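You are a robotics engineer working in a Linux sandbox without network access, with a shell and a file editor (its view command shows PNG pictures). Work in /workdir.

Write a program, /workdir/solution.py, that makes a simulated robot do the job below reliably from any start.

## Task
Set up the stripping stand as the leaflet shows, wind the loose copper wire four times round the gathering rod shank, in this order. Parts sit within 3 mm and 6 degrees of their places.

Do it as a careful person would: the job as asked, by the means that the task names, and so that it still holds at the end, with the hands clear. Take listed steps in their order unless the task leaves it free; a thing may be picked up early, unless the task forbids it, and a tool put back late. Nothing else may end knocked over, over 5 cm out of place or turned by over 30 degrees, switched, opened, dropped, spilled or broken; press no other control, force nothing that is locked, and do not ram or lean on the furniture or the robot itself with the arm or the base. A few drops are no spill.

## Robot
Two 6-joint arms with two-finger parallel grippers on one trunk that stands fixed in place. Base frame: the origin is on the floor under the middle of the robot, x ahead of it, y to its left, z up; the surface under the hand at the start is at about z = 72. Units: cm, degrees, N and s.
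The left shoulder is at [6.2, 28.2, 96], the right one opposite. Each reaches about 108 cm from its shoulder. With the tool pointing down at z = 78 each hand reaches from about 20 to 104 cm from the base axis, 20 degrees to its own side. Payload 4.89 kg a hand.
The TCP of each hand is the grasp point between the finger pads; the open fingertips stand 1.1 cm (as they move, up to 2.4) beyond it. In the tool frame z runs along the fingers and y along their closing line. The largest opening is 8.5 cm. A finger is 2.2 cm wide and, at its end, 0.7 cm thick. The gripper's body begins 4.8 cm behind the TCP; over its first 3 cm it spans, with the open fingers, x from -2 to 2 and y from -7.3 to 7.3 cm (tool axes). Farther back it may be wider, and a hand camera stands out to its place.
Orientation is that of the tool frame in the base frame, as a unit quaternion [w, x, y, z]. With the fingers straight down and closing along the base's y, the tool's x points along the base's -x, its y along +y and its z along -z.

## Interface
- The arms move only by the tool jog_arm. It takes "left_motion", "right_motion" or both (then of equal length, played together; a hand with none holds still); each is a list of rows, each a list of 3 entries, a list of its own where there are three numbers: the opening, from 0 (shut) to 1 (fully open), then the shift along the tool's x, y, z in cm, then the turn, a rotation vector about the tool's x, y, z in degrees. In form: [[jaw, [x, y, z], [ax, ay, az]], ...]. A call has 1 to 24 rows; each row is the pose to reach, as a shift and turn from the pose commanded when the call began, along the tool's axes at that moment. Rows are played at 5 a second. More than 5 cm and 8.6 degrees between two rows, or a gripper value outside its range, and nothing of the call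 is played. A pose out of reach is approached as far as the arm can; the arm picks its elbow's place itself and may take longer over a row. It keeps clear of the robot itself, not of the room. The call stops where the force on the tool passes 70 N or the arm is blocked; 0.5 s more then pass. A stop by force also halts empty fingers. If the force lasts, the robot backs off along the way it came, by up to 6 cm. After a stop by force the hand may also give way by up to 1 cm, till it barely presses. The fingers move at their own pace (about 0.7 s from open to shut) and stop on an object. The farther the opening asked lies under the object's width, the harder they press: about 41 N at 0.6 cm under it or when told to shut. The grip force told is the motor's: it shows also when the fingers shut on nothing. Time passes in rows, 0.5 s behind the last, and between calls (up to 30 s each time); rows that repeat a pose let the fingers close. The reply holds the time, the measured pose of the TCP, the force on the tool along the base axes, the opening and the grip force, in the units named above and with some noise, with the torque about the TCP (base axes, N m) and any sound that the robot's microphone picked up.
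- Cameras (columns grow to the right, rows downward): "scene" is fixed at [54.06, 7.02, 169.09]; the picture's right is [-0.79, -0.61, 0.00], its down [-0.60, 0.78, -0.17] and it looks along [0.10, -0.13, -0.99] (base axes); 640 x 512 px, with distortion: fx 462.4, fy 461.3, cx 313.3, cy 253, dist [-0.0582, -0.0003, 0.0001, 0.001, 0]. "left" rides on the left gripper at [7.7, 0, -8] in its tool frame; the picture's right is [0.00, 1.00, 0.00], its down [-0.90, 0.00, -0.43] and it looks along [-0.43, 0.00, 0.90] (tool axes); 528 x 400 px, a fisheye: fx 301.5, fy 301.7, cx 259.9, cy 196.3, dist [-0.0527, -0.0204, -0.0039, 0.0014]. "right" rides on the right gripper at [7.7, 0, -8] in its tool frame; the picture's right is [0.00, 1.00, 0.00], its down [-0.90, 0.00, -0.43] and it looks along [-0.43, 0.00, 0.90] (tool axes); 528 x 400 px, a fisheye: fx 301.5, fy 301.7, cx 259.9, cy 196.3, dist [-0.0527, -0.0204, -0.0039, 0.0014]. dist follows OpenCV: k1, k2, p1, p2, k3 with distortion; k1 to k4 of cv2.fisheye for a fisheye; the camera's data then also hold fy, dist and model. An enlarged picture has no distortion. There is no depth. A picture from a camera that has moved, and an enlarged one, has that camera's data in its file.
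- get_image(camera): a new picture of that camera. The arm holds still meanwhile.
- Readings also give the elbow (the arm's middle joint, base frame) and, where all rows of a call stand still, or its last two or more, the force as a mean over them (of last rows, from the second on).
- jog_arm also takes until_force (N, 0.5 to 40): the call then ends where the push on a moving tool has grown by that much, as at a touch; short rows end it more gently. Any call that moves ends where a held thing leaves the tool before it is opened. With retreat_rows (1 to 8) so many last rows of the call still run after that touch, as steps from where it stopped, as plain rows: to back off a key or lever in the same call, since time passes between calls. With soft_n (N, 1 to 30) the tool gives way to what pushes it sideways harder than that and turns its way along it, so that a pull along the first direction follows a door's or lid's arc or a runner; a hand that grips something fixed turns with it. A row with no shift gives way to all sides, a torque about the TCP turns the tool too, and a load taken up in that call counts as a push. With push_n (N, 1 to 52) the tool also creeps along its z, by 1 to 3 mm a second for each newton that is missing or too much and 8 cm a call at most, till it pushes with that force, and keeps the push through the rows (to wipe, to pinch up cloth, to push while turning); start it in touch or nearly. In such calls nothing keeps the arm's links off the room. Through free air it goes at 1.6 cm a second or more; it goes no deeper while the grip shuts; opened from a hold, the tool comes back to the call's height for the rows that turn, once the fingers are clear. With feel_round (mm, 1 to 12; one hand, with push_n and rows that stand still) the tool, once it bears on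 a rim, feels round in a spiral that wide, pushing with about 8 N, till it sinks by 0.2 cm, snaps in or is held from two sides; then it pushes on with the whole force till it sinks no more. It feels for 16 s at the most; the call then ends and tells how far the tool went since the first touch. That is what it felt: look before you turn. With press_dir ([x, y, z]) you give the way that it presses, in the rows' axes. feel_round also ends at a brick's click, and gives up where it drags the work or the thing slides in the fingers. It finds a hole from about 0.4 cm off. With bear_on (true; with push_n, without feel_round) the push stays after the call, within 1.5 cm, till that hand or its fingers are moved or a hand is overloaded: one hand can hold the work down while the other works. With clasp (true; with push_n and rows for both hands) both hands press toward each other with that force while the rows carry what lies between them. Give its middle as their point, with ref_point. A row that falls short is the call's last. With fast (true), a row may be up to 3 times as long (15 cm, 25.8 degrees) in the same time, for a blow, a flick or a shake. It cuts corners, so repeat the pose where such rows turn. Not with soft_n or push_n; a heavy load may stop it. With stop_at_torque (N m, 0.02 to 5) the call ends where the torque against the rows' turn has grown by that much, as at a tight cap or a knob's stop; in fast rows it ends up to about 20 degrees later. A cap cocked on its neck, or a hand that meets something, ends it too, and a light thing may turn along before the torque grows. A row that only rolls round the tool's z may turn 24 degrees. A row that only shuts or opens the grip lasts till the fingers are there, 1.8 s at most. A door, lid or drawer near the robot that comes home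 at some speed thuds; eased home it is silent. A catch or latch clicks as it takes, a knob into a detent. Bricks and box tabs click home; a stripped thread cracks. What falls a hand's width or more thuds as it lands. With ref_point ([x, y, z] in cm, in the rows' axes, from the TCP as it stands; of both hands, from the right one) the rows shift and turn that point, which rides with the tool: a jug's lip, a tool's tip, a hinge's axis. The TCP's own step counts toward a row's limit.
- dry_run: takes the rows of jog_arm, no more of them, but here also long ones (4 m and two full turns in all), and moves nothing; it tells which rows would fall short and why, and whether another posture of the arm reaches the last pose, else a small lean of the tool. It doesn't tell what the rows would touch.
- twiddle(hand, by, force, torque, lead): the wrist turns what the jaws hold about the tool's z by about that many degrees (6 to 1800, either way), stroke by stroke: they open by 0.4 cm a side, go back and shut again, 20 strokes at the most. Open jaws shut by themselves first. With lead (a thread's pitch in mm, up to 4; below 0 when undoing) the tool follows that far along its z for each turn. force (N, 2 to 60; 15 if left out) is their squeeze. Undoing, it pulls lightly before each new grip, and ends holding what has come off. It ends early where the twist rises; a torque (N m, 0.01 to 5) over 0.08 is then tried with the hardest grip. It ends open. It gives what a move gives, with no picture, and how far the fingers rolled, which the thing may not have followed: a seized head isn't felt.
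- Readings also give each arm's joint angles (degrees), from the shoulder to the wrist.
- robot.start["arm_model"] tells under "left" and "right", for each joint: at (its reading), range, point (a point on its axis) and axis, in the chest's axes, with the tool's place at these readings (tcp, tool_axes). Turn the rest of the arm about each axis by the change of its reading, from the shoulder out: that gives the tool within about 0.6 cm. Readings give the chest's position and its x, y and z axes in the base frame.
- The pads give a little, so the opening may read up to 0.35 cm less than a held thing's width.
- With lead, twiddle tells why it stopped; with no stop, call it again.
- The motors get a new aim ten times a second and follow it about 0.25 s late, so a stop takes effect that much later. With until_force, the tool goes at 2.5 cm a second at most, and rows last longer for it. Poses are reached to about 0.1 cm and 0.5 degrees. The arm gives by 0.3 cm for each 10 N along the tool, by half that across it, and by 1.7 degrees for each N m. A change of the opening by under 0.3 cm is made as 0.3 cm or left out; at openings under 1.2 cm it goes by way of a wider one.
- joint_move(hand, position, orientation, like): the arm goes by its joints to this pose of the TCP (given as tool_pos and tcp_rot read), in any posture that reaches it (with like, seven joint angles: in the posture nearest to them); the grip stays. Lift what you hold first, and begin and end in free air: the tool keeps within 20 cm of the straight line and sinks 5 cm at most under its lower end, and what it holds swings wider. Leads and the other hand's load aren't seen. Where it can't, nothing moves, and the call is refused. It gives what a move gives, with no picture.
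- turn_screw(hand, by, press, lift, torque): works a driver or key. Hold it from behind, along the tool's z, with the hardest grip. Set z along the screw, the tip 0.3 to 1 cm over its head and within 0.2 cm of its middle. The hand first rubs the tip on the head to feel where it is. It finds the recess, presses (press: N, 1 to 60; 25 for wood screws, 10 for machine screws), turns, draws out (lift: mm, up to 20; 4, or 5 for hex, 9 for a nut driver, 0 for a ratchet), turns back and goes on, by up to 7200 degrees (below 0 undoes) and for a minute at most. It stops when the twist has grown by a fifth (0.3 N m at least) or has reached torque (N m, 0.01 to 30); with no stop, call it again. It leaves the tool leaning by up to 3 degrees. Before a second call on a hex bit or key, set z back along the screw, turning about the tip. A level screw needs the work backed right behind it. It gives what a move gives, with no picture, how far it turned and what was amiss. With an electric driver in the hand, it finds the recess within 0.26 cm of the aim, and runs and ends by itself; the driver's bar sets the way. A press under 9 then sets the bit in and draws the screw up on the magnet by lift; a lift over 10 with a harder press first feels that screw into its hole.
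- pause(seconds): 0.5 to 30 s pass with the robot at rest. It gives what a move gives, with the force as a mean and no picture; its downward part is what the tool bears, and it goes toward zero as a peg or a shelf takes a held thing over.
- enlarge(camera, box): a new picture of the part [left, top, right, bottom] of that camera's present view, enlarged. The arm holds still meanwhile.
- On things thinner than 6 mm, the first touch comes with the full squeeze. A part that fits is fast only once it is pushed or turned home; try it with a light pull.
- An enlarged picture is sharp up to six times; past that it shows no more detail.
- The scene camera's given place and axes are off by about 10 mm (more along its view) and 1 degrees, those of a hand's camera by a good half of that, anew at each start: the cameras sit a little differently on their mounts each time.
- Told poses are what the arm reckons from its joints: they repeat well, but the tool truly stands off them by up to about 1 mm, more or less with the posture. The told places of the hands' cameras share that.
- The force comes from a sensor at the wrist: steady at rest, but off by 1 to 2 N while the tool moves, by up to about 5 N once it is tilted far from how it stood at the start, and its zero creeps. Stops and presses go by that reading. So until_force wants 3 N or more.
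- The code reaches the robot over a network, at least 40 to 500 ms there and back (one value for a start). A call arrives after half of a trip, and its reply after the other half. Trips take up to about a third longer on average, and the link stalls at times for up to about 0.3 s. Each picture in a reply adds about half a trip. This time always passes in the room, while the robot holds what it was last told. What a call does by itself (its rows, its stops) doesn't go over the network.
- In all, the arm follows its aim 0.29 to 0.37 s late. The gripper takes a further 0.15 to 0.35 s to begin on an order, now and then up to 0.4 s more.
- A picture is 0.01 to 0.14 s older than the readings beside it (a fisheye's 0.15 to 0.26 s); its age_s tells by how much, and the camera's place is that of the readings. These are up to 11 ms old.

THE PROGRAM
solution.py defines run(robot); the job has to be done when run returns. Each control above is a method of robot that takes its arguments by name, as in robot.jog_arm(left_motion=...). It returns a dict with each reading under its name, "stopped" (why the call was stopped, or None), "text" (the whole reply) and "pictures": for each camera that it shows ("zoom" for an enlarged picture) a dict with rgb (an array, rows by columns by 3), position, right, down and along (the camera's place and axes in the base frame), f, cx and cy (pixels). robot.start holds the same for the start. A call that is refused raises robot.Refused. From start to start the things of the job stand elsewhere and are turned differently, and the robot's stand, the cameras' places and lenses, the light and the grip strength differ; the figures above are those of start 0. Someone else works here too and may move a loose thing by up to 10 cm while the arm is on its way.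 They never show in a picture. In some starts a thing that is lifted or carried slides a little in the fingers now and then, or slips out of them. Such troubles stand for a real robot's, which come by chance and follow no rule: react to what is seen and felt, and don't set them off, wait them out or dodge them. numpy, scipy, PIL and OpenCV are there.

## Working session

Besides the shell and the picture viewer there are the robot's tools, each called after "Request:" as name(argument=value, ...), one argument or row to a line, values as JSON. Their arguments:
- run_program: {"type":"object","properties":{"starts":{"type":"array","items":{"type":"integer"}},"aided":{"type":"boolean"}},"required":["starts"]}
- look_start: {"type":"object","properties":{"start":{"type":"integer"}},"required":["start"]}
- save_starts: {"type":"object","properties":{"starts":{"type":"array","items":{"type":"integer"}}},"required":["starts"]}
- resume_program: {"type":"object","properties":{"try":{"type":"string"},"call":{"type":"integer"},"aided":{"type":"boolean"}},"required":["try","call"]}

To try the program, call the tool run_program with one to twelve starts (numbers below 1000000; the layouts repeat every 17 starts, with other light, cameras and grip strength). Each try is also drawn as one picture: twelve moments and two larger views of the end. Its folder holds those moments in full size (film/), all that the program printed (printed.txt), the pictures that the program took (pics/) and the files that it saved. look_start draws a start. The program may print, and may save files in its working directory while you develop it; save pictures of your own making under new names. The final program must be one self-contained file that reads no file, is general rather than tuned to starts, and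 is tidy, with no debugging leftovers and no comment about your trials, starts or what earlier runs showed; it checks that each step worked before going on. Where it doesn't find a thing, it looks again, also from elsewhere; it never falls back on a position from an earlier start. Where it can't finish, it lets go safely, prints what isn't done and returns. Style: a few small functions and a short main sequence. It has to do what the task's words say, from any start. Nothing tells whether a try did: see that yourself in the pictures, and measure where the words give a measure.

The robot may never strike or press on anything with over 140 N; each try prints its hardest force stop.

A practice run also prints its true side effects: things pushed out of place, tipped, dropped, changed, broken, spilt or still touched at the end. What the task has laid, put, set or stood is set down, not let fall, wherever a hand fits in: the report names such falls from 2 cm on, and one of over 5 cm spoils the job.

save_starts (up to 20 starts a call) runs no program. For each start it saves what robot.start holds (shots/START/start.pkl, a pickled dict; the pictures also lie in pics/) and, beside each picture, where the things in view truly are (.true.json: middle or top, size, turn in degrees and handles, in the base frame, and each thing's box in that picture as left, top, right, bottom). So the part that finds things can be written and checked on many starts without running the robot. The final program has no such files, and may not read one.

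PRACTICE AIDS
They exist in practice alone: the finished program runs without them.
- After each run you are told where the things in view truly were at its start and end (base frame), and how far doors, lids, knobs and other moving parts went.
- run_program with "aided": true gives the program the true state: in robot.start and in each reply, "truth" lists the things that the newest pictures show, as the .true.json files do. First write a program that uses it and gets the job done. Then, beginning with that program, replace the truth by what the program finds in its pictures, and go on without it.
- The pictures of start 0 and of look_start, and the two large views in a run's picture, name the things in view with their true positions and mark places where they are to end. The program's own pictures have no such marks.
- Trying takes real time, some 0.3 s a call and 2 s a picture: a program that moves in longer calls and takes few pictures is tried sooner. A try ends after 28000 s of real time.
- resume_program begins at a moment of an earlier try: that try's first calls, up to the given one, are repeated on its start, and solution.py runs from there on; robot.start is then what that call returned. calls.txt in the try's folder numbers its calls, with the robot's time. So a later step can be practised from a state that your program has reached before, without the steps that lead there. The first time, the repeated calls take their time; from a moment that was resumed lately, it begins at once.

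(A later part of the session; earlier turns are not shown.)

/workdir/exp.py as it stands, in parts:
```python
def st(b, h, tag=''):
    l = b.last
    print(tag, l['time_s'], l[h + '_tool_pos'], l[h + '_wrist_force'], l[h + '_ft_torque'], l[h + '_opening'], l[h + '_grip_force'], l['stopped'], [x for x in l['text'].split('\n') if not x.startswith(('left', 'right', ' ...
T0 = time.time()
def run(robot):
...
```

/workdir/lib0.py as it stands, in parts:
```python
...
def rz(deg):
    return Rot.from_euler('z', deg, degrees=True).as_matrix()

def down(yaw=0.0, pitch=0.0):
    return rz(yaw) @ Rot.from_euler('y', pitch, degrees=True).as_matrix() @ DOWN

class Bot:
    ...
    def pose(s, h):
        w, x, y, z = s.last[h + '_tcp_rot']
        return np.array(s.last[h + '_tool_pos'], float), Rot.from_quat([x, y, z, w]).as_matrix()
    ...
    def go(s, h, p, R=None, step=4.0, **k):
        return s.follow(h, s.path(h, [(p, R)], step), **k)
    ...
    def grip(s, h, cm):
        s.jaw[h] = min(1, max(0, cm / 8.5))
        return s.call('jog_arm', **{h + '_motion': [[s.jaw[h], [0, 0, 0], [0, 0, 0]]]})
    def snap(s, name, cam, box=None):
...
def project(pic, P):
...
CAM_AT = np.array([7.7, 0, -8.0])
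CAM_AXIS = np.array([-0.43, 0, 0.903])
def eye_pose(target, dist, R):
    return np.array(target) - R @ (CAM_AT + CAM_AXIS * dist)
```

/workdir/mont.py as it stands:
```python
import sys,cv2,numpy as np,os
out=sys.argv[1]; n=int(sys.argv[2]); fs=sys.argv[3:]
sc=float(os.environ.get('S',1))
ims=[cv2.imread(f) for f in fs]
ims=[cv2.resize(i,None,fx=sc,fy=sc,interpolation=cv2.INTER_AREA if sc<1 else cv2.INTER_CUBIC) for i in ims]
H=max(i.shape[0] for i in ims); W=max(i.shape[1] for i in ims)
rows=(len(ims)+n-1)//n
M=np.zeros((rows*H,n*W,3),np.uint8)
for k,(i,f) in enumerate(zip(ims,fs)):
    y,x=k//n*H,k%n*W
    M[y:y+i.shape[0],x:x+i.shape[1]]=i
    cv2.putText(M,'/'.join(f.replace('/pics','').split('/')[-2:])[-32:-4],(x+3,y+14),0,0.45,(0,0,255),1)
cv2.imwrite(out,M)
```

View /workdir/tmp/a.png

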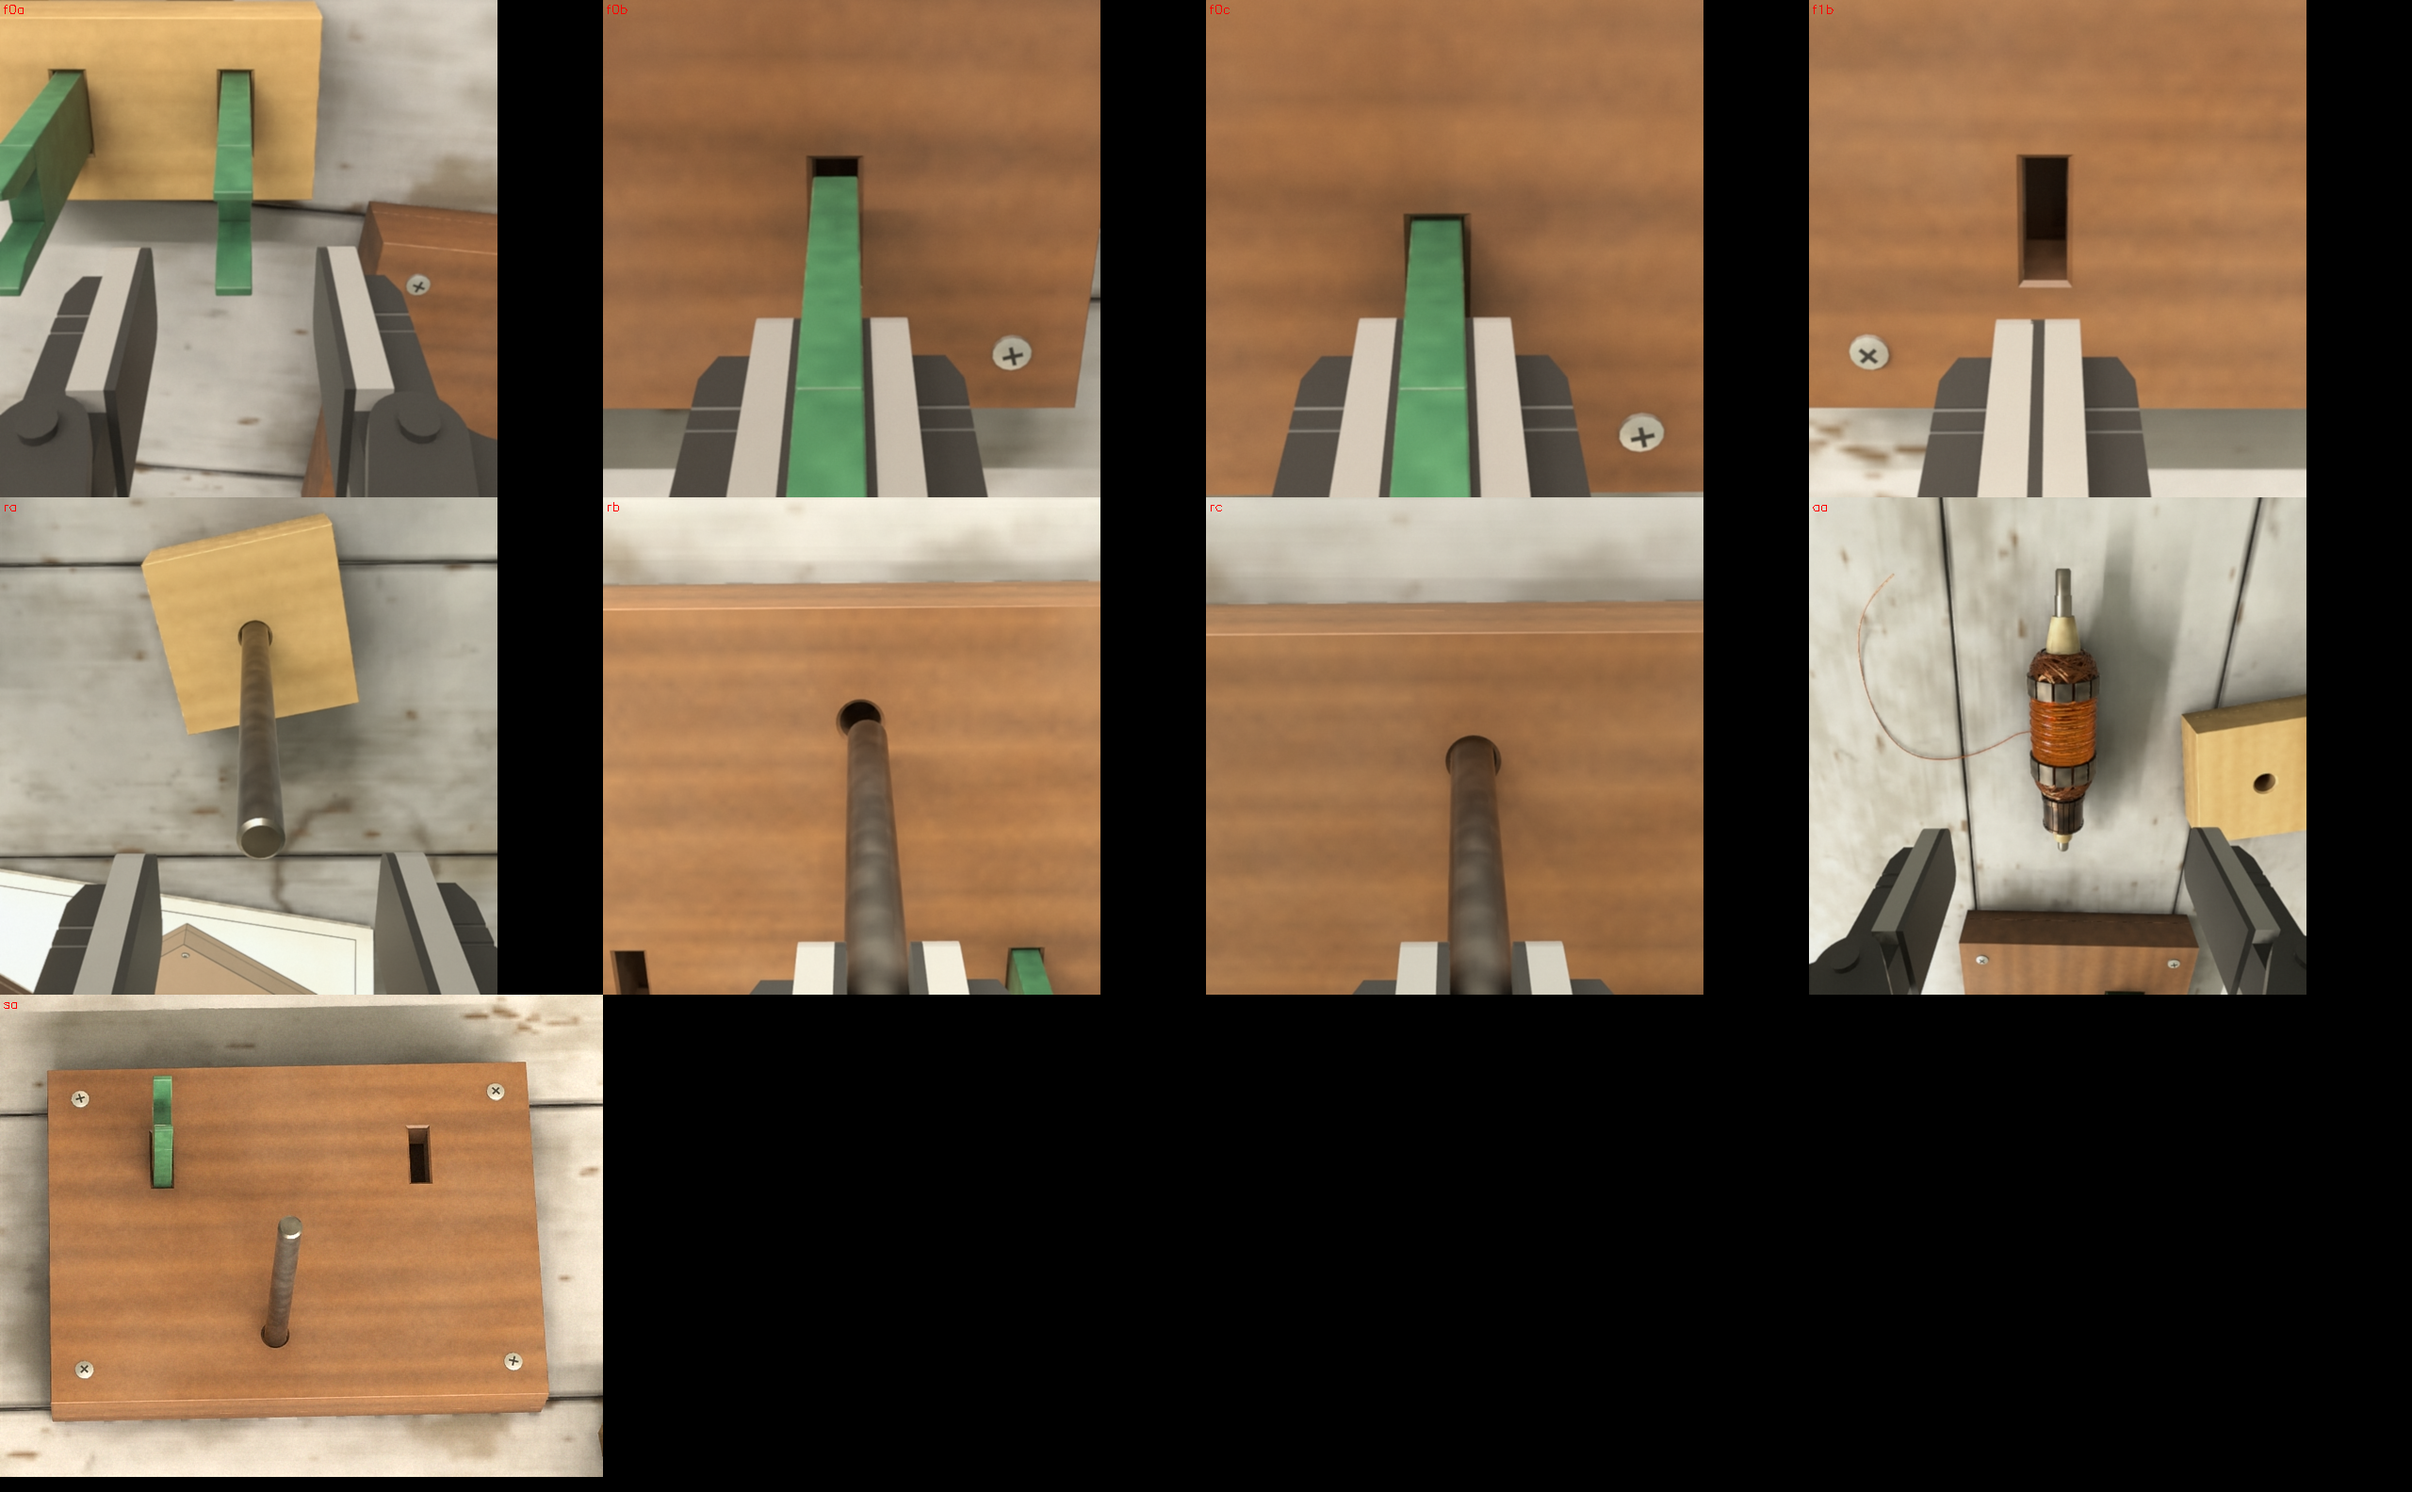

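```bash
cd /workdir; cat >> lib0.py <<'EOF'

def ortho(pic,c,yaw,w,h,res):
    u=(np.arange(int(w*res))+.5)/res-w/2; v=(np.arange(int(h*res))+.5)/res-h/2
    U,V=np.meshgrid(u,v)
    ex=rz(yaw)@[0,-1,0]; ey=rz(yaw)@[-1,0,0]
    P=np.array(c)+U[...,None]*ex+V[...,None]*ey
    uv=project(pic,P.reshape(-1,3)).reshape(*U.shape,2).astype(np.float32)
    return cv2.remap(pic['rgb'],uv[...,0],uv[...,1],cv2.INTER_CUBIC),P
def fix(pic,x):
    A=np.stack([pic['right'],pic['down'],pic['along']],1)
    B=A@Rot.from_rotvec(x[3:6],degrees=True).as_matrix()
    return {**pic,'position':pic['position']+A@x[:3],'right':B[:,0],'down':B[:,1],'along':B[:,2]}
EOF
cat > t1.py <<'EOF'
from lib0 import *
import json
def load(f):
    p=json.load(open(f+'.json')); p={k:np.array(v) if isinstance(v,list) else v for k,v in p.items()}; p['rgb']=cv2.imread(f+'.png')[...,::-1].copy(); return p
p=load('runs/002_start12/pics/006_zoom')
im,P=ortho(p,[72.3-0.3,26-0.5,73.8],2,20,8,80)
im=im[...,::-1].copy()
for i in range(0,1600,80): cv2.line(im,(i,0),(i,40),(0,0,255),1); cv2.putText(im,str(i//80),(i,55),0,.5,(0,0,255))
p=pickle.load(open('runs/005_start12/aa.pkl','rb'))
im2,P=ortho(p,[72.3,26,73.8],2,20,8,80)
cv2.imwrite('tmp/a.png',np.vstack([im,im2[...,::-1]]))
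EOF
python3 t1.py; cat runs/005*/calls.txt | tr '\n' ';'
```

```text
1 1.6 s jog_arm;2 3.1 s jog_arm;3 3.5 s enlarge;4 7.0 s jog_arm;5 8.9 s jog_arm;6 10.8 s jog_arm;7 12.3 s jog_arm;8 15.7 s jog_arm;9 17.5 s jog_arm;10 18.8 s jog_arm;11 19.2 s enlarge;12 23.0 s jog_arm;13 25.6 s jog_arm;14 26.2 s enlarge;15 29.8 s jog_arm;16 31.5 s jog_arm;17 34.3 s jog_arm;18 35.8 s jog_arm;19 36.2 s enlarge;20 39.7 s jog_arm;21 41.6 s jog_arm;22 43.5 s jog_arm;23 45.1 s jog_arm;24 47.6 s jog_arm;25 49.4 s jog_arm;26 50.7 s jog_arm;27 51.2 s enlarge;28 55.2 s jog_arm;29 58.0 s jog_arm;30 58.6 s enlarge;31 61.9 s jog_arm;32 63.8 s jog_arm;33 67.0 s jog_arm;34 69.8 s jog_arm;35 72.3 s jog_arm;36 72.7 s enlarge;37 76.6 s jog_arm;38 78.5 s jog_arm;39 80.7 s jog_arm;40 82.3 s jog_arm;41 84.8 s jog_arm;42 86.4 s jog_arm;43 87.7 s jog_arm;44 88.1 s enlarge;45 91.7 s jog_arm;46 94.3 s jog_arm;47 94.8 s enlarge;48 97.8 s jog_arm;49 99.5 s jog_arm;50 103.0 s jog_arm;51 104.8 s jog_arm;52 105.2 s enlarge;53 105.8 s enlarge;
```

View /workdir/tmp/a.png

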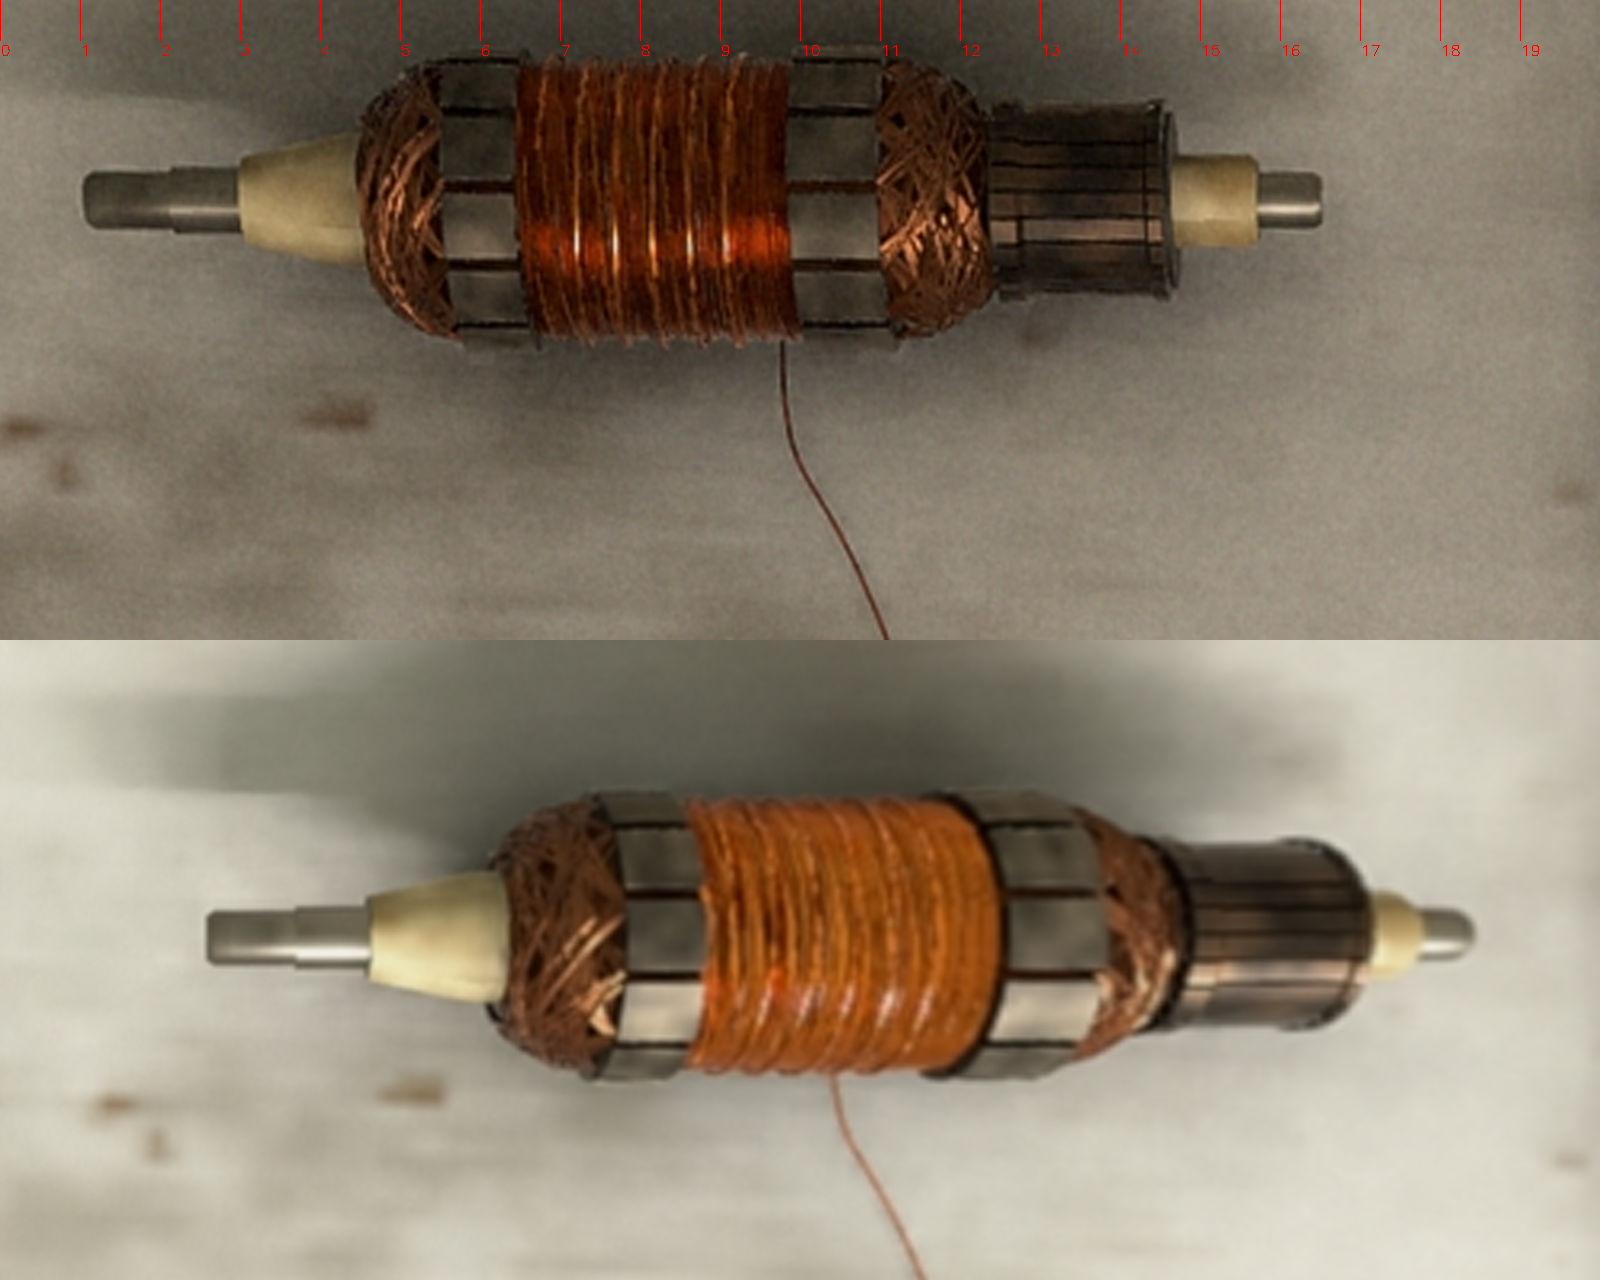

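```bash
cd /workdir; python3 - <<'EOF'
s=open('exp.py').read()
s=s.replace("[x for x in l['text'].split('\\n') if not x.startswith(('left', 'right', 'chest', 'time'))]","[x for x in l['text'].split('\\n') if not x.startswith(('left', 'right', 'chest', 'time', 'stopped'))]").replace("l['stopped'],","(l['stopped'] or '')[:70],")
import re
s='\n'.join(l for l in s.split('\n') if 'b.snap' not in l and 'push_n' not in l)
s+='''
    g = np.array([*f, 74.4]) + rz(-88) @ [-0.0, 0, 0]
    b.go(h, g, R, until_force=5); st(b, h, 'down')
    b.grip(h, 2.5); st(b, h, 'grip')
    b.go(h, g + [0, 0, 3], R, step=1); st(b, h, 'lift')
    b.go(h, g + [0, 0, 20], R, step=2); st(b, h, 'lift')
    b.snap('a1', 'scene', [140, 170, 320, 314])
    R = down(by - 90)
    b.go(h, at(3.5, 20, 19), R, step=2)
    b.go(h, at(3.5, 0.55, 19), R, step=2); st(b, h, 'over')
    b.go(h, at(3.5, 0.55, 9), R, step=2);b.go(h, at(3.5, 0.55, 9), R, step=2); st(b, h, 'over')
    b.snap('a2', h, [110, 46, 410, 346])
    b.go(h, at(3.5, 0.55, 4), R, step=.3, until_force=4); st(b, h, 'in')
    b.snap('a3', h, [110, 46, 410, 346])
    b.grip(h, 5); st(b, h, 'open')
    b.go(h, at(3.5, 0.55, 20), R, step=2)
    b.snap('a4', h, [110, 46, 410, 346])
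    b.go(h, [60, 32, 100], down(0))
    b.snap('a5', 'scene', [270, 190, 410, 302])
'''
open('exp.py','w').write(s)
EOF
cat lib0.py exp.py > solution.py
```

```text
(no output)
```

Request:
run_program(
  starts=[29,46],
  aided=true,
)

```text
start 29: the program ran to its end; ended at 97 s after 56 calls; force stops 0; side effects: none; picture: runs/006_start29/film.png
truly, at the start (base frame, cm): stand fork middle [62.1, -16.3, 77.2], turned -83.0 degrees; stand fork middle [62.7, -21.3, 77.2], turned -83.0 degrees; gathering rod middle [83.0, 23.7, 80.5], turned -79.0 degrees; scorched armature middle [72.3, 26.0, 73.8], turned -88.0 degrees; loose copper wire middle [70.3, 26.6, 73.4]; gathering rod shank top [83.0, 23.7, 80.5], turned -86.0 degrees; slotted block middle [62.4, -18.8, 73.1], turned -83.0 degrees; rod block middle [83.0, 23.7, 73.4], turned -79.0 degrees
truly, at the end (base frame, cm): stand fork middle [77.3, 5.8, 77.0], turned -90.0 degrees; stand fork middle [77.3, -5.9, 77.0], turned -90.0 degrees; gathering rod middle [68.8, 1.0, 80.5], turned -79.0 degrees; scorched armature middle [77.3, 0.6, 79.6], turned -90.0 degrees; loose copper wire middle [75.6, 1.3, 78.7]; gathering rod shank top [68.8, 1.0, 80.5], turned 90.0 degrees; slotted block middle [62.4, -18.8, 73.1], turned -83.0 degrees; rod block middle [83.0, 23.7, 73.4], turned -79.0 degrees
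down 5.6 [62.15, -16.28, 79.47] [0.3, -0.1, -0.3] [0.01, 0.04, 0.01] 2.97 0.0  [] 3
grip 7.1 [62.13, -16.29, 79.48] [0.0, 0.0, -0.1] [-0.05, -0.01, 0.01] 0.79 28.4  [] 4
lift 8.6 [62.07, -16.27, 84.0] [-0.1, 0.1, -1.2] [-0.02, -0.03, -0.02] 0.79 29.4  [] 6
over 14.0 [77.19, 5.85, 81.98] [0.0, -0.3, -1.2] [0.05, 0.0, 0.0] 0.79 28.6  [] 12
in 17.1 [77.24, 5.81, 79.28] [-0.1, 0.2, 0.4] [-0.02, -0.03, 0.01] 0.79 28.4 stopped in row 12 (right hand): the force on the tool changed by as mu [] 15
open 18.5 [77.24, 5.81, 79.28] [-0.3, 0.3, 0.3] [-0.03, -0.06, 0.01] 3.04 0.0  [] 16
down 26.2 [62.65, -21.32, 79.51] [-0.2, -0.1, 0.4] [0.02, -0.04, 0.01] 3.04 0.0  [] 20
grip 27.7 [62.65, -21.32, 79.5] [0.1, 0.2, 0.5] [0.0, 0.0, 0.02] 0.79 28.6  [] 22
lift 29.2 [62.71, -21.34, 84.01] [0.3, -0.1, -1.4] [0.01, 0.03, -0.01] 0.79 29.2  [] 23
over 34.4 [77.27, -5.83, 82.01] [-0.2, 0.0, -1.1] [0.01, -0.04, 0.0] 0.79 28.8  [] 28
in 37.5 [77.25, -5.84, 79.25] [-0.2, 0.1, 0.6] [0.01, 0.02, 0.01] 0.79 28.7 stopped in row 13 (right hand): the force on the tool changed by as mu [] 31
open 38.8 [77.25, -5.85, 79.26] [0.3, 0.3, 0.0] [-0.03, 0.02, 0.01] 3.04 0.0  [] 32
down 50.5 [82.94, 23.65, 85.48] [0.1, -0.1, 0.1] [0.01, 0.01, 0.02] 3.96 0.0  [] 38
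grip 51.8 [82.94, 23.65, 85.47] [0.1, -0.2, 0.3] [0.01, 0.01, 0.01] 0.97 28.6  [] 39
lift 53.3 [82.99, 23.71, 90.01] [-0.3, 0.3, -1.2] [-0.04, -0.05, -0.01] 0.97 28.5  [] 41
over 58.6 [68.79, 0.96, 88.21] [0.3, -0.2, -0.8] [0.02, 0.03, 0.0] 0.97 28.3  [] 46
in 61.7 [68.8, 0.93, 85.47] [0.4, 0.1, 1.1] [0.01, -0.07, 0.01] 0.97 28.8 stopped in row 13 (left hand): the force on the tool changed by as muc [] 49
open 63.2 [68.79, 0.93, 85.47] [-0.3, 0.2, 0.5] [-0.04, -0.03, 0.01] 4.0 0.0  [] 50
down 73.8 [72.31, 25.94, 74.41] [-0.2, 0.0, 0.1] [0.0, -0.02, 0.0] 7.0 0.1  [] 56
grip 75.7 [72.3, 25.94, 74.43] [0.0, -0.1, 0.1] [-0.06, -0.01, 0.01] 3.28 28.1  [] 59
lift 77.0 [72.32, 26.04, 77.36] [-0.4, 0.1, -3.5] [-0.02, -0.05, -0.01] 3.28 28.3  [] 62
lift 79.5 [72.3, 26.02, 94.38] [-0.6, -0.2, -4.2] [0.04, -0.08, 0.0] 3.28 28.0  [] 67
over 83.8 [77.26, 0.55, 93.75] [-0.1, -0.7, -3.3] [0.09, 0.0, 0.0] 3.28 27.7  [] 77
over 86.6 [77.29, 0.55, 83.81] [-0.2, 0.4, -3.2] [-0.06, -0.02, 0.0] 3.28 28.1  [] 82
in 90.3 [77.31, 0.53, 80.26] [0.0, -0.6, -1.8] [0.13, -0.01, -0.01] 3.28 28.3 stopped in row 15 (left hand): the force on the tool changed by as muc [] 91
open 91.7 [77.31, 0.53, 80.27] [-0.3, -0.5, 0.3] [0.06, -0.04, 0.01] 5.04 0.1  [] 95

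start 46: the program ran to its end; ended at 99 s after 56 calls; force stops 0; side effects: none; picture: runs/006_start46/film.png
truly, at the start (base frame, cm): stand fork middle [62.1, -16.3, 77.2], turned -83.0 degrees; stand fork middle [62.7, -21.3, 77.2], turned -83.0 degrees; gathering rod middle [83.0, 23.7, 80.5], turned -79.0 degrees; scorched armature middle [72.3, 26.0, 73.8], turned -88.0 degrees; loose copper wire middle [70.3, 26.6, 73.4]; gathering rod shank top [83.0, 23.7, 80.5], turned -86.0 degrees; slotted block middle [62.4, -18.8, 73.1], turned -83.0 degrees; rod block middle [83.0, 23.7, 73.4], turned -79.0 degrees
truly, at the end (base frame, cm): stand fork middle [77.3, 6.0, 77.0], turned -90.0 degrees; stand fork middle [77.3, -6.0, 77.0], turned -90.0 degrees; gathering rod middle [68.8, 1.0, 80.6], turned -79.0 degrees; scorched armature middle [77.3, 1.6, 78.4], turned -90.0 degrees; loose copper wire middle [76.5, 4.0, 78.6]; gathering rod shank top [68.8, 1.0, 80.6], turned 144.0 degrees; slotted block middle [62.4, -18.8, 73.1], turned -83.0 degrees; rod block middle [83.0, 23.7, 73.4], turned -79.0 degrees
down 5.9 [62.08, -16.37, 79.49] [-0.1, 0.6, 1.5] [-0.08, -0.02, 0.02] 3.04 0.1  [] 3
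grip 7.5 [62.04, -16.3, 79.48] [0.0, 0.9, 1.0] [-0.06, 0.05, 0.0] 0.79 29.0  [] 5
lift 9.1 [62.06, -16.31, 84.03] [0.3, 0.8, -0.7] [-0.11, 0.05, -0.02] 0.79 29.0  [] 6
over 14.9 [77.29, 5.83, 81.95] [0.5, 0.2, -0.2] [-0.02, -0.01, 0.0] 0.79 28.9  [] 12
in 16.4 [77.3, 5.85, 81.66] [0.2, 0.3, 1.2] [-0.06, 0.01, 0.02] 0.79 28.8 stopped in row 5 (right hand): the force on the tool changed by as muc [] 14
open 18.0 [77.3, 5.84, 81.66] [0.1, 0.3, 1.0] [-0.04, 0.0, 0.01] 3.04 0.0  [] 15
down 26.1 [62.69, -21.32, 79.51] [-0.3, -0.1, 1.4] [-0.01, -0.06, 0.02] 3.04 0.1  [] 20
grip 27.7 [62.69, -21.32, 79.51] [-0.2, 0.5, 1.2] [-0.03, -0.1, 0.01] 0.79 29.1  [] 21
lift 29.1 [62.67, -21.33, 83.98] [-0.7, 0.3, -0.7] [-0.03, -0.11, -0.01] 0.79 28.6  [] 22
over 34.7 [77.33, -5.86, 82.03] [0.2, 0.3, -0.6] [-0.02, 0.02, 0.02] 0.79 28.6  [] 28
in 37.8 [77.33, -5.87, 79.55] [0.0, 0.4, 1.4] [-0.03, -0.02, 0.02] 0.79 28.7 stopped in row 12 (right hand): the force on the tool changed by as mu [] 31
open 39.3 [77.25, -5.93, 79.56] [-0.1, 0.6, 0.8] [-0.07, -0.03, 0.01] 3.04 0.0  [] 32
down 50.6 [82.99, 23.67, 85.46] [0.6, -0.4, 1.2] [0.06, 0.07, 0.0] 4.0 0.0  [] 38
grip 52.2 [83.0, 23.68, 85.47] [0.6, -0.4, 1.1] [0.05, 0.05, 0.01] 0.97 29.0  [] 39
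lift 53.8 [82.99, 23.71, 90.0] [-0.3, 0.3, -1.0] [-0.03, -0.05, -0.02] 0.97 28.8  [] 41
over 59.6 [68.78, 0.91, 88.26] [0.6, -0.1, -0.7] [0.03, 0.08, 0.01] 0.97 28.8  [] 46
in 62.7 [68.82, 0.96, 85.49] [0.4, -0.1, 1.2] [0.1, 0.0, 0.0] 0.97 28.6 stopped in row 13 (left hand): the force on the tool changed by as muc [] 49
open 64.4 [68.78, 0.95, 85.49] [0.2, -0.5, 0.8] [0.07, 0.02, 0.0] 4.0 0.1  [] 50
down 75.4 [72.33, 26.03, 74.43] [0.0, -0.4, 0.5] [0.05, -0.01, 0.0] 7.0 0.0  [] 57
grip 77.2 [72.33, 26.04, 74.48] [0.9, -1.2, 2.5] [0.15, 0.08, -0.02] 3.23 28.1  [] 60
lift 78.6 [72.26, 25.96, 77.3] [0.8, 0.2, -3.1] [-0.02, 0.1, -0.02] 3.23 28.4  [] 62
lift 81.2 [72.37, 25.96, 94.43] [0.2, 0.6, -3.4] [-0.08, 0.02, -0.02] 3.48 27.6  [] 69
over 85.8 [77.09, 0.6, 93.84] [0.1, 0.3, -3.6] [-0.03, 0.03, -0.02] 3.48 27.2  [] 84
over 88.8 [77.31, 0.5, 83.75] [0.0, 0.4, -3.0] [-0.05, -0.02, 0.0] 3.48 27.1  [] 93
in 91.0 [77.28, 0.57, 82.51] [0.7, 1.4, -3.1] [-0.03, 0.1, -0.02] 3.32 23.7 stopped in row 6 (left hand): the force on the tool changed by as much [] 101
open 92.7 [77.3, 0.57, 82.67] [0.4, 0.7, 0.1] [-0.1, 0.05, -0.01] 4.99 0.2  [] 106
```

```bash
cd /workdir; ls runs;  python3 mont.py tmp/a.png 4 runs/006*/a[1345].png runs/007*/a[1345].png
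```

```text
002_start12
003_start12
004_start12
005_start12
006_start29
006_start46[ WARN:0@0.075] global loadsave.cpp:275 findDecoder imread_('runs/007*/a[1345].png'): can't open/read file: check file path/integrity
Traceback (most recent call last):
  File "/workdir/mont.py", line 5, in <module>
    ims=[cv2.resize(i,None,fx=sc,fy=sc,interpolation=cv2.INTER_AREA if sc<1 else cv2.INTER_CUBIC) for i in ims]
         ~~~~~~~~~~^^^^^^^^^^^^^^^^^^^^^^^^^^^^^^^^^^^^^^^^^^^^^^^^^^^^^^^^^^^^^^^^^^^^^^^^^^^^^^
cv2.error: OpenCV(4.12.0) /io/opencv/modules/imgproc/src/resize.cpp:4208: error: (-215:Assertion failed) !ssize.empty() in function 'resize'
```

View /workdir/tmp/a.png

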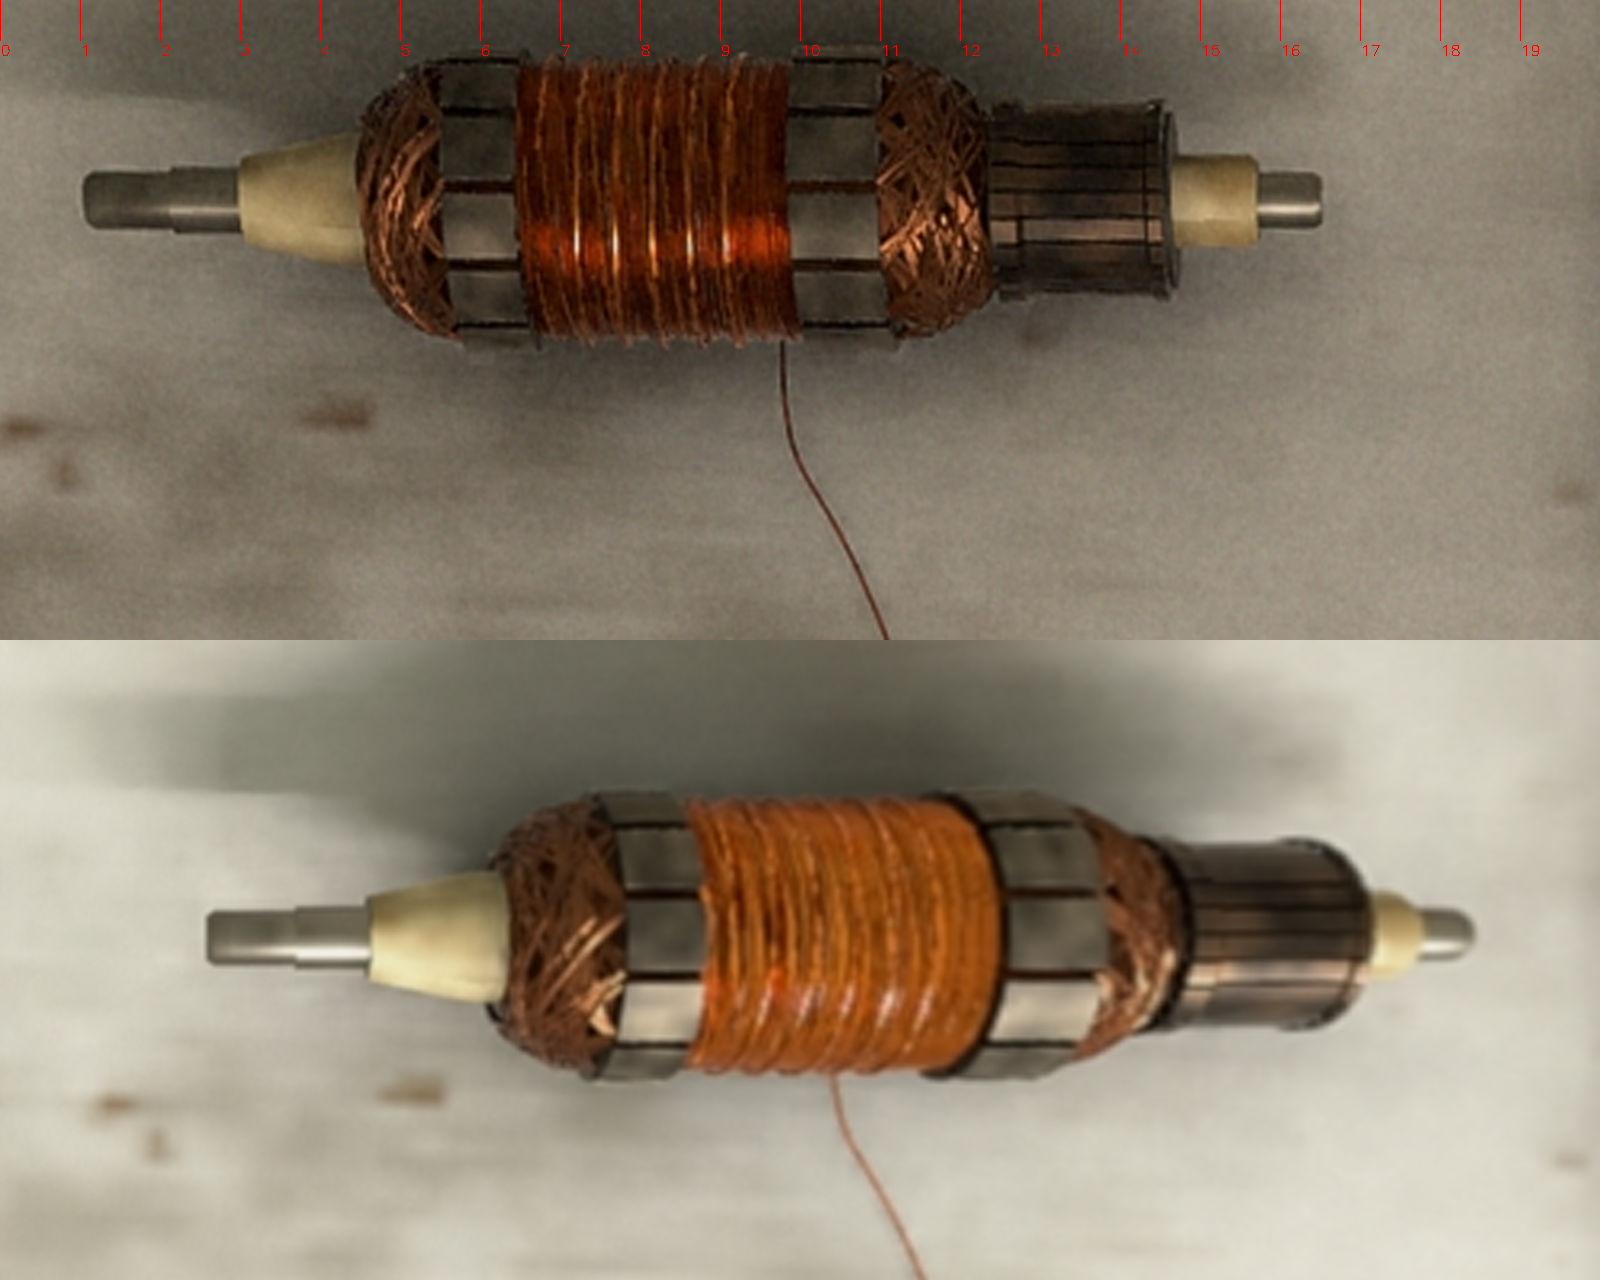

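```bash
cd /workdir; S=0.8 python3 mont.py tmp/a.png 4 runs/006*/a[1345].png
```

```text
(no output)
```

View /workdir/tmp/a.png

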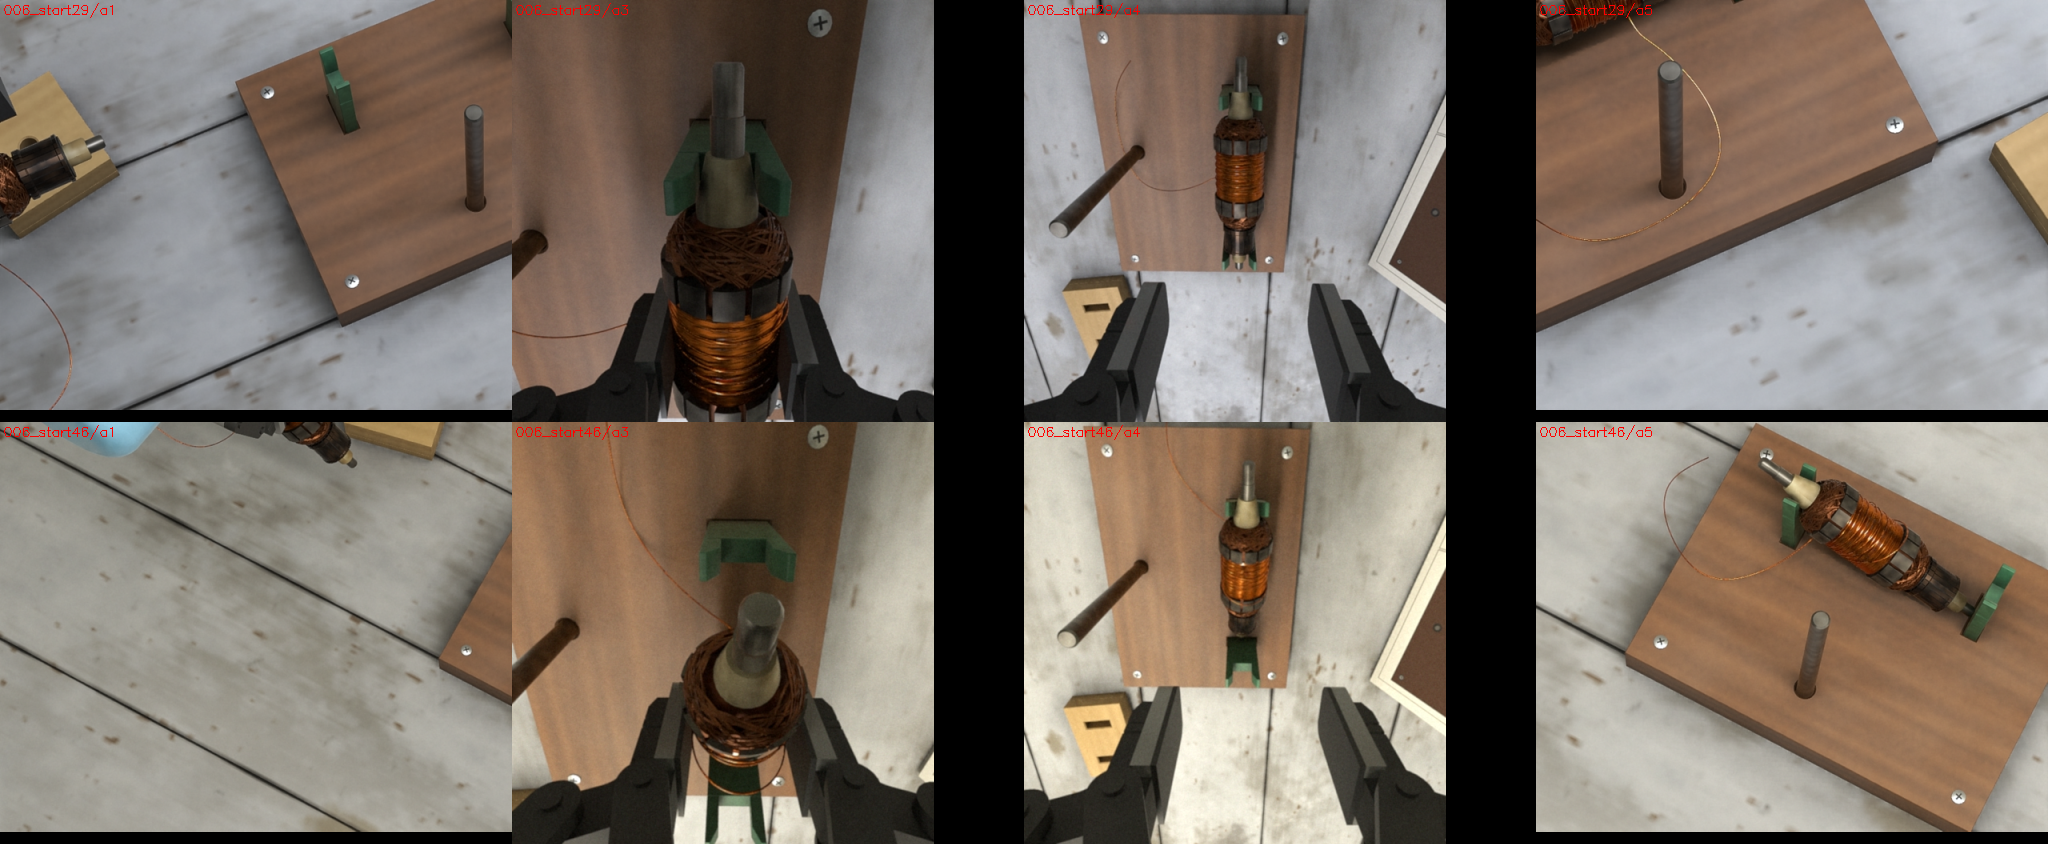

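```bash
cd /workdir; cat > expc.py <<'EOF'
T0 = time.time()
def st(b, h, tag=''):
    l = b.last
    print(tag, l['time_s'], l[h + '_tool_pos'], l[h + '_wrist_force'], l[h + '_ft_torque'], l[h + '_opening'], l[h + '_grip_force'], (l['stopped'] or '')[:70], [x for x in l['text'].split('\n') if not x.startswith(('left', 'right', 'chest', 'time', 'stopped'))], round(time.time() - T0))
B = np.array([73.76, -0.02, 74.8]); by = 0.18
at = lambda x, y, z: B + rz(by) @ [x, y, z]
def wake(robot):
    r = robot.pause(seconds=0.5)
    robot.start.update(r)
    return Bot(robot)
def aim(b, name, cam, P, half):
    if cam == 'scene':
        pic = b.scene if hasattr(b, 'scene') else b.snap('scene', 'scene')
        b.scene = pic
    else:
        p, R = b.pose(cam)
        pic = dict(position=p + R @ CAM_AT, right=R @ [0, 1, 0], down=R @ [-.903, 0, -.43], along=R @ CAM_AXIS, f=301.5, cx=260, cy=196, model='fisheye', dist=[-0.0527, -0.0204, -0.0039, 0.0014])
    u, v = project(pic, P)[0]
    k = half * pic['f'] / np.linalg.norm(P - pic['position'])
    W, H = (640, 512) if cam == 'scene' else (528, 400)
    return b.snap(name, cam, [max(0, u - k), max(0, v - k), min(W, u + k), min(H, v + k)])
EOF
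cat > exp.py <<'EOF'
def run(robot):
    b = wake(robot)
    h = 'left'
    c = at(-3, 3, 3.5)
    b.jaw[h] = 1
    for i, (yaw, pitch, d) in enumerate([(0, 0, 27), (-60, 0, 27), (-110, 0, 27), (50, 0, 27), (0, -25, 27)]):
        R = down(yaw, pitch)
        p = eye_pose(c, d, R)
        b.go(h, p, R); st(b, h, p)
        b.snap(f'w{i}', h, [125, 61, 395, 331])
        aim(b, f'wz{i}', h, at(-3, 4, 3.5), 7)
    b.go(h, [60, 32, 100], down(0))
    aim(b, 'ws', 'scene', c, 10)
EOF
cat lib0.py expc.py exp.py > solution.py
```

```text
(no output)
```

Request:
resume_program(
  try="runs/006_start29",
  call=56,
  aided=true,
)

```text
start 29: the program ran to its end; ended at 118 s after 20 calls; force stops 0; side effects: none; picture: runs/007_start29/film.png
truly, at the start (base frame, cm): stand fork middle [62.1, -16.3, 77.2], turned -83.0 degrees; stand fork middle [62.7, -21.3, 77.2], turned -83.0 degrees; gathering rod middle [83.0, 23.7, 80.5], turned -79.0 degrees; scorched armature middle [72.3, 26.0, 73.8], turned -88.0 degrees; loose copper wire middle [70.3, 26.6, 73.4]; gathering rod shank top [83.0, 23.7, 80.5], turned -86.0 degrees; slotted block middle [62.4, -18.8, 73.1], turned -83.0 degrees; rod block middle [83.0, 23.7, 73.4], turned -79.0 degrees
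truly, at the end (base frame, cm): stand fork middle [77.3, 5.8, 77.0], turned -90.0 degrees; stand fork middle [77.3, -5.9, 77.0], turned -90.0 degrees; gathering rod middle [68.8, 1.0, 80.5], turned -79.0 degrees; scorched armature middle [77.3, 0.6, 79.6], turned -90.0 degrees; loose copper wire middle [75.6, 1.3, 78.7]; gathering rod shank top [68.8, 1.0, 80.5], turned 90.0 degrees; slotted block middle [62.4, -18.8, 73.1], turned -83.0 degrees; rod block middle [83.0, 23.7, 73.4], turned -79.0 degrees
[66.84059004  2.97056043 94.681     ] 101.5 [66.96, 3.09, 94.65] [-0.6, -0.3, 0.2] [0.04, -0.08, -0.01] 8.51 0.0  [] 103
[68.79559004  6.35671976 94.681     ] 105.0 [68.73, 6.35, 94.72] [-0.1, -0.2, 0.3] [0.01, -0.02, 0.0] 8.51 0.1  [] 106
[72.0878888   6.64475858 94.681     ] 107.3 [72.13, 6.6, 94.64] [-0.4, 0.3, 0.2] [-0.06, -0.07, 0.0] 8.51 0.2  [] 109
[ 6.82372905e+01 -2.46733394e-02  9.46810000e+01] 113.1 [68.2, 0.01, 94.7] [0.1, -0.4, 0.0] [0.06, 0.02, -0.01] 8.51 0.0  [] 113
[60.28401685  2.97056043 91.49379046] 115.5 [60.25, 2.95, 91.52] [0.4, -1.5, 0.3] [0.2, 0.06, 0.12] 8.51 0.1  [] 116
```

```bash
cd /workdir; ls runs; python3 mont.py tmp/a.png 4 runs/007*/w[0-4].png runs/007*/wz[0-4].png runs/007*/ws.png
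```

```text
002_start12
003_start12
004_start12
005_start12
006_start29
006_start46
007_start29
```

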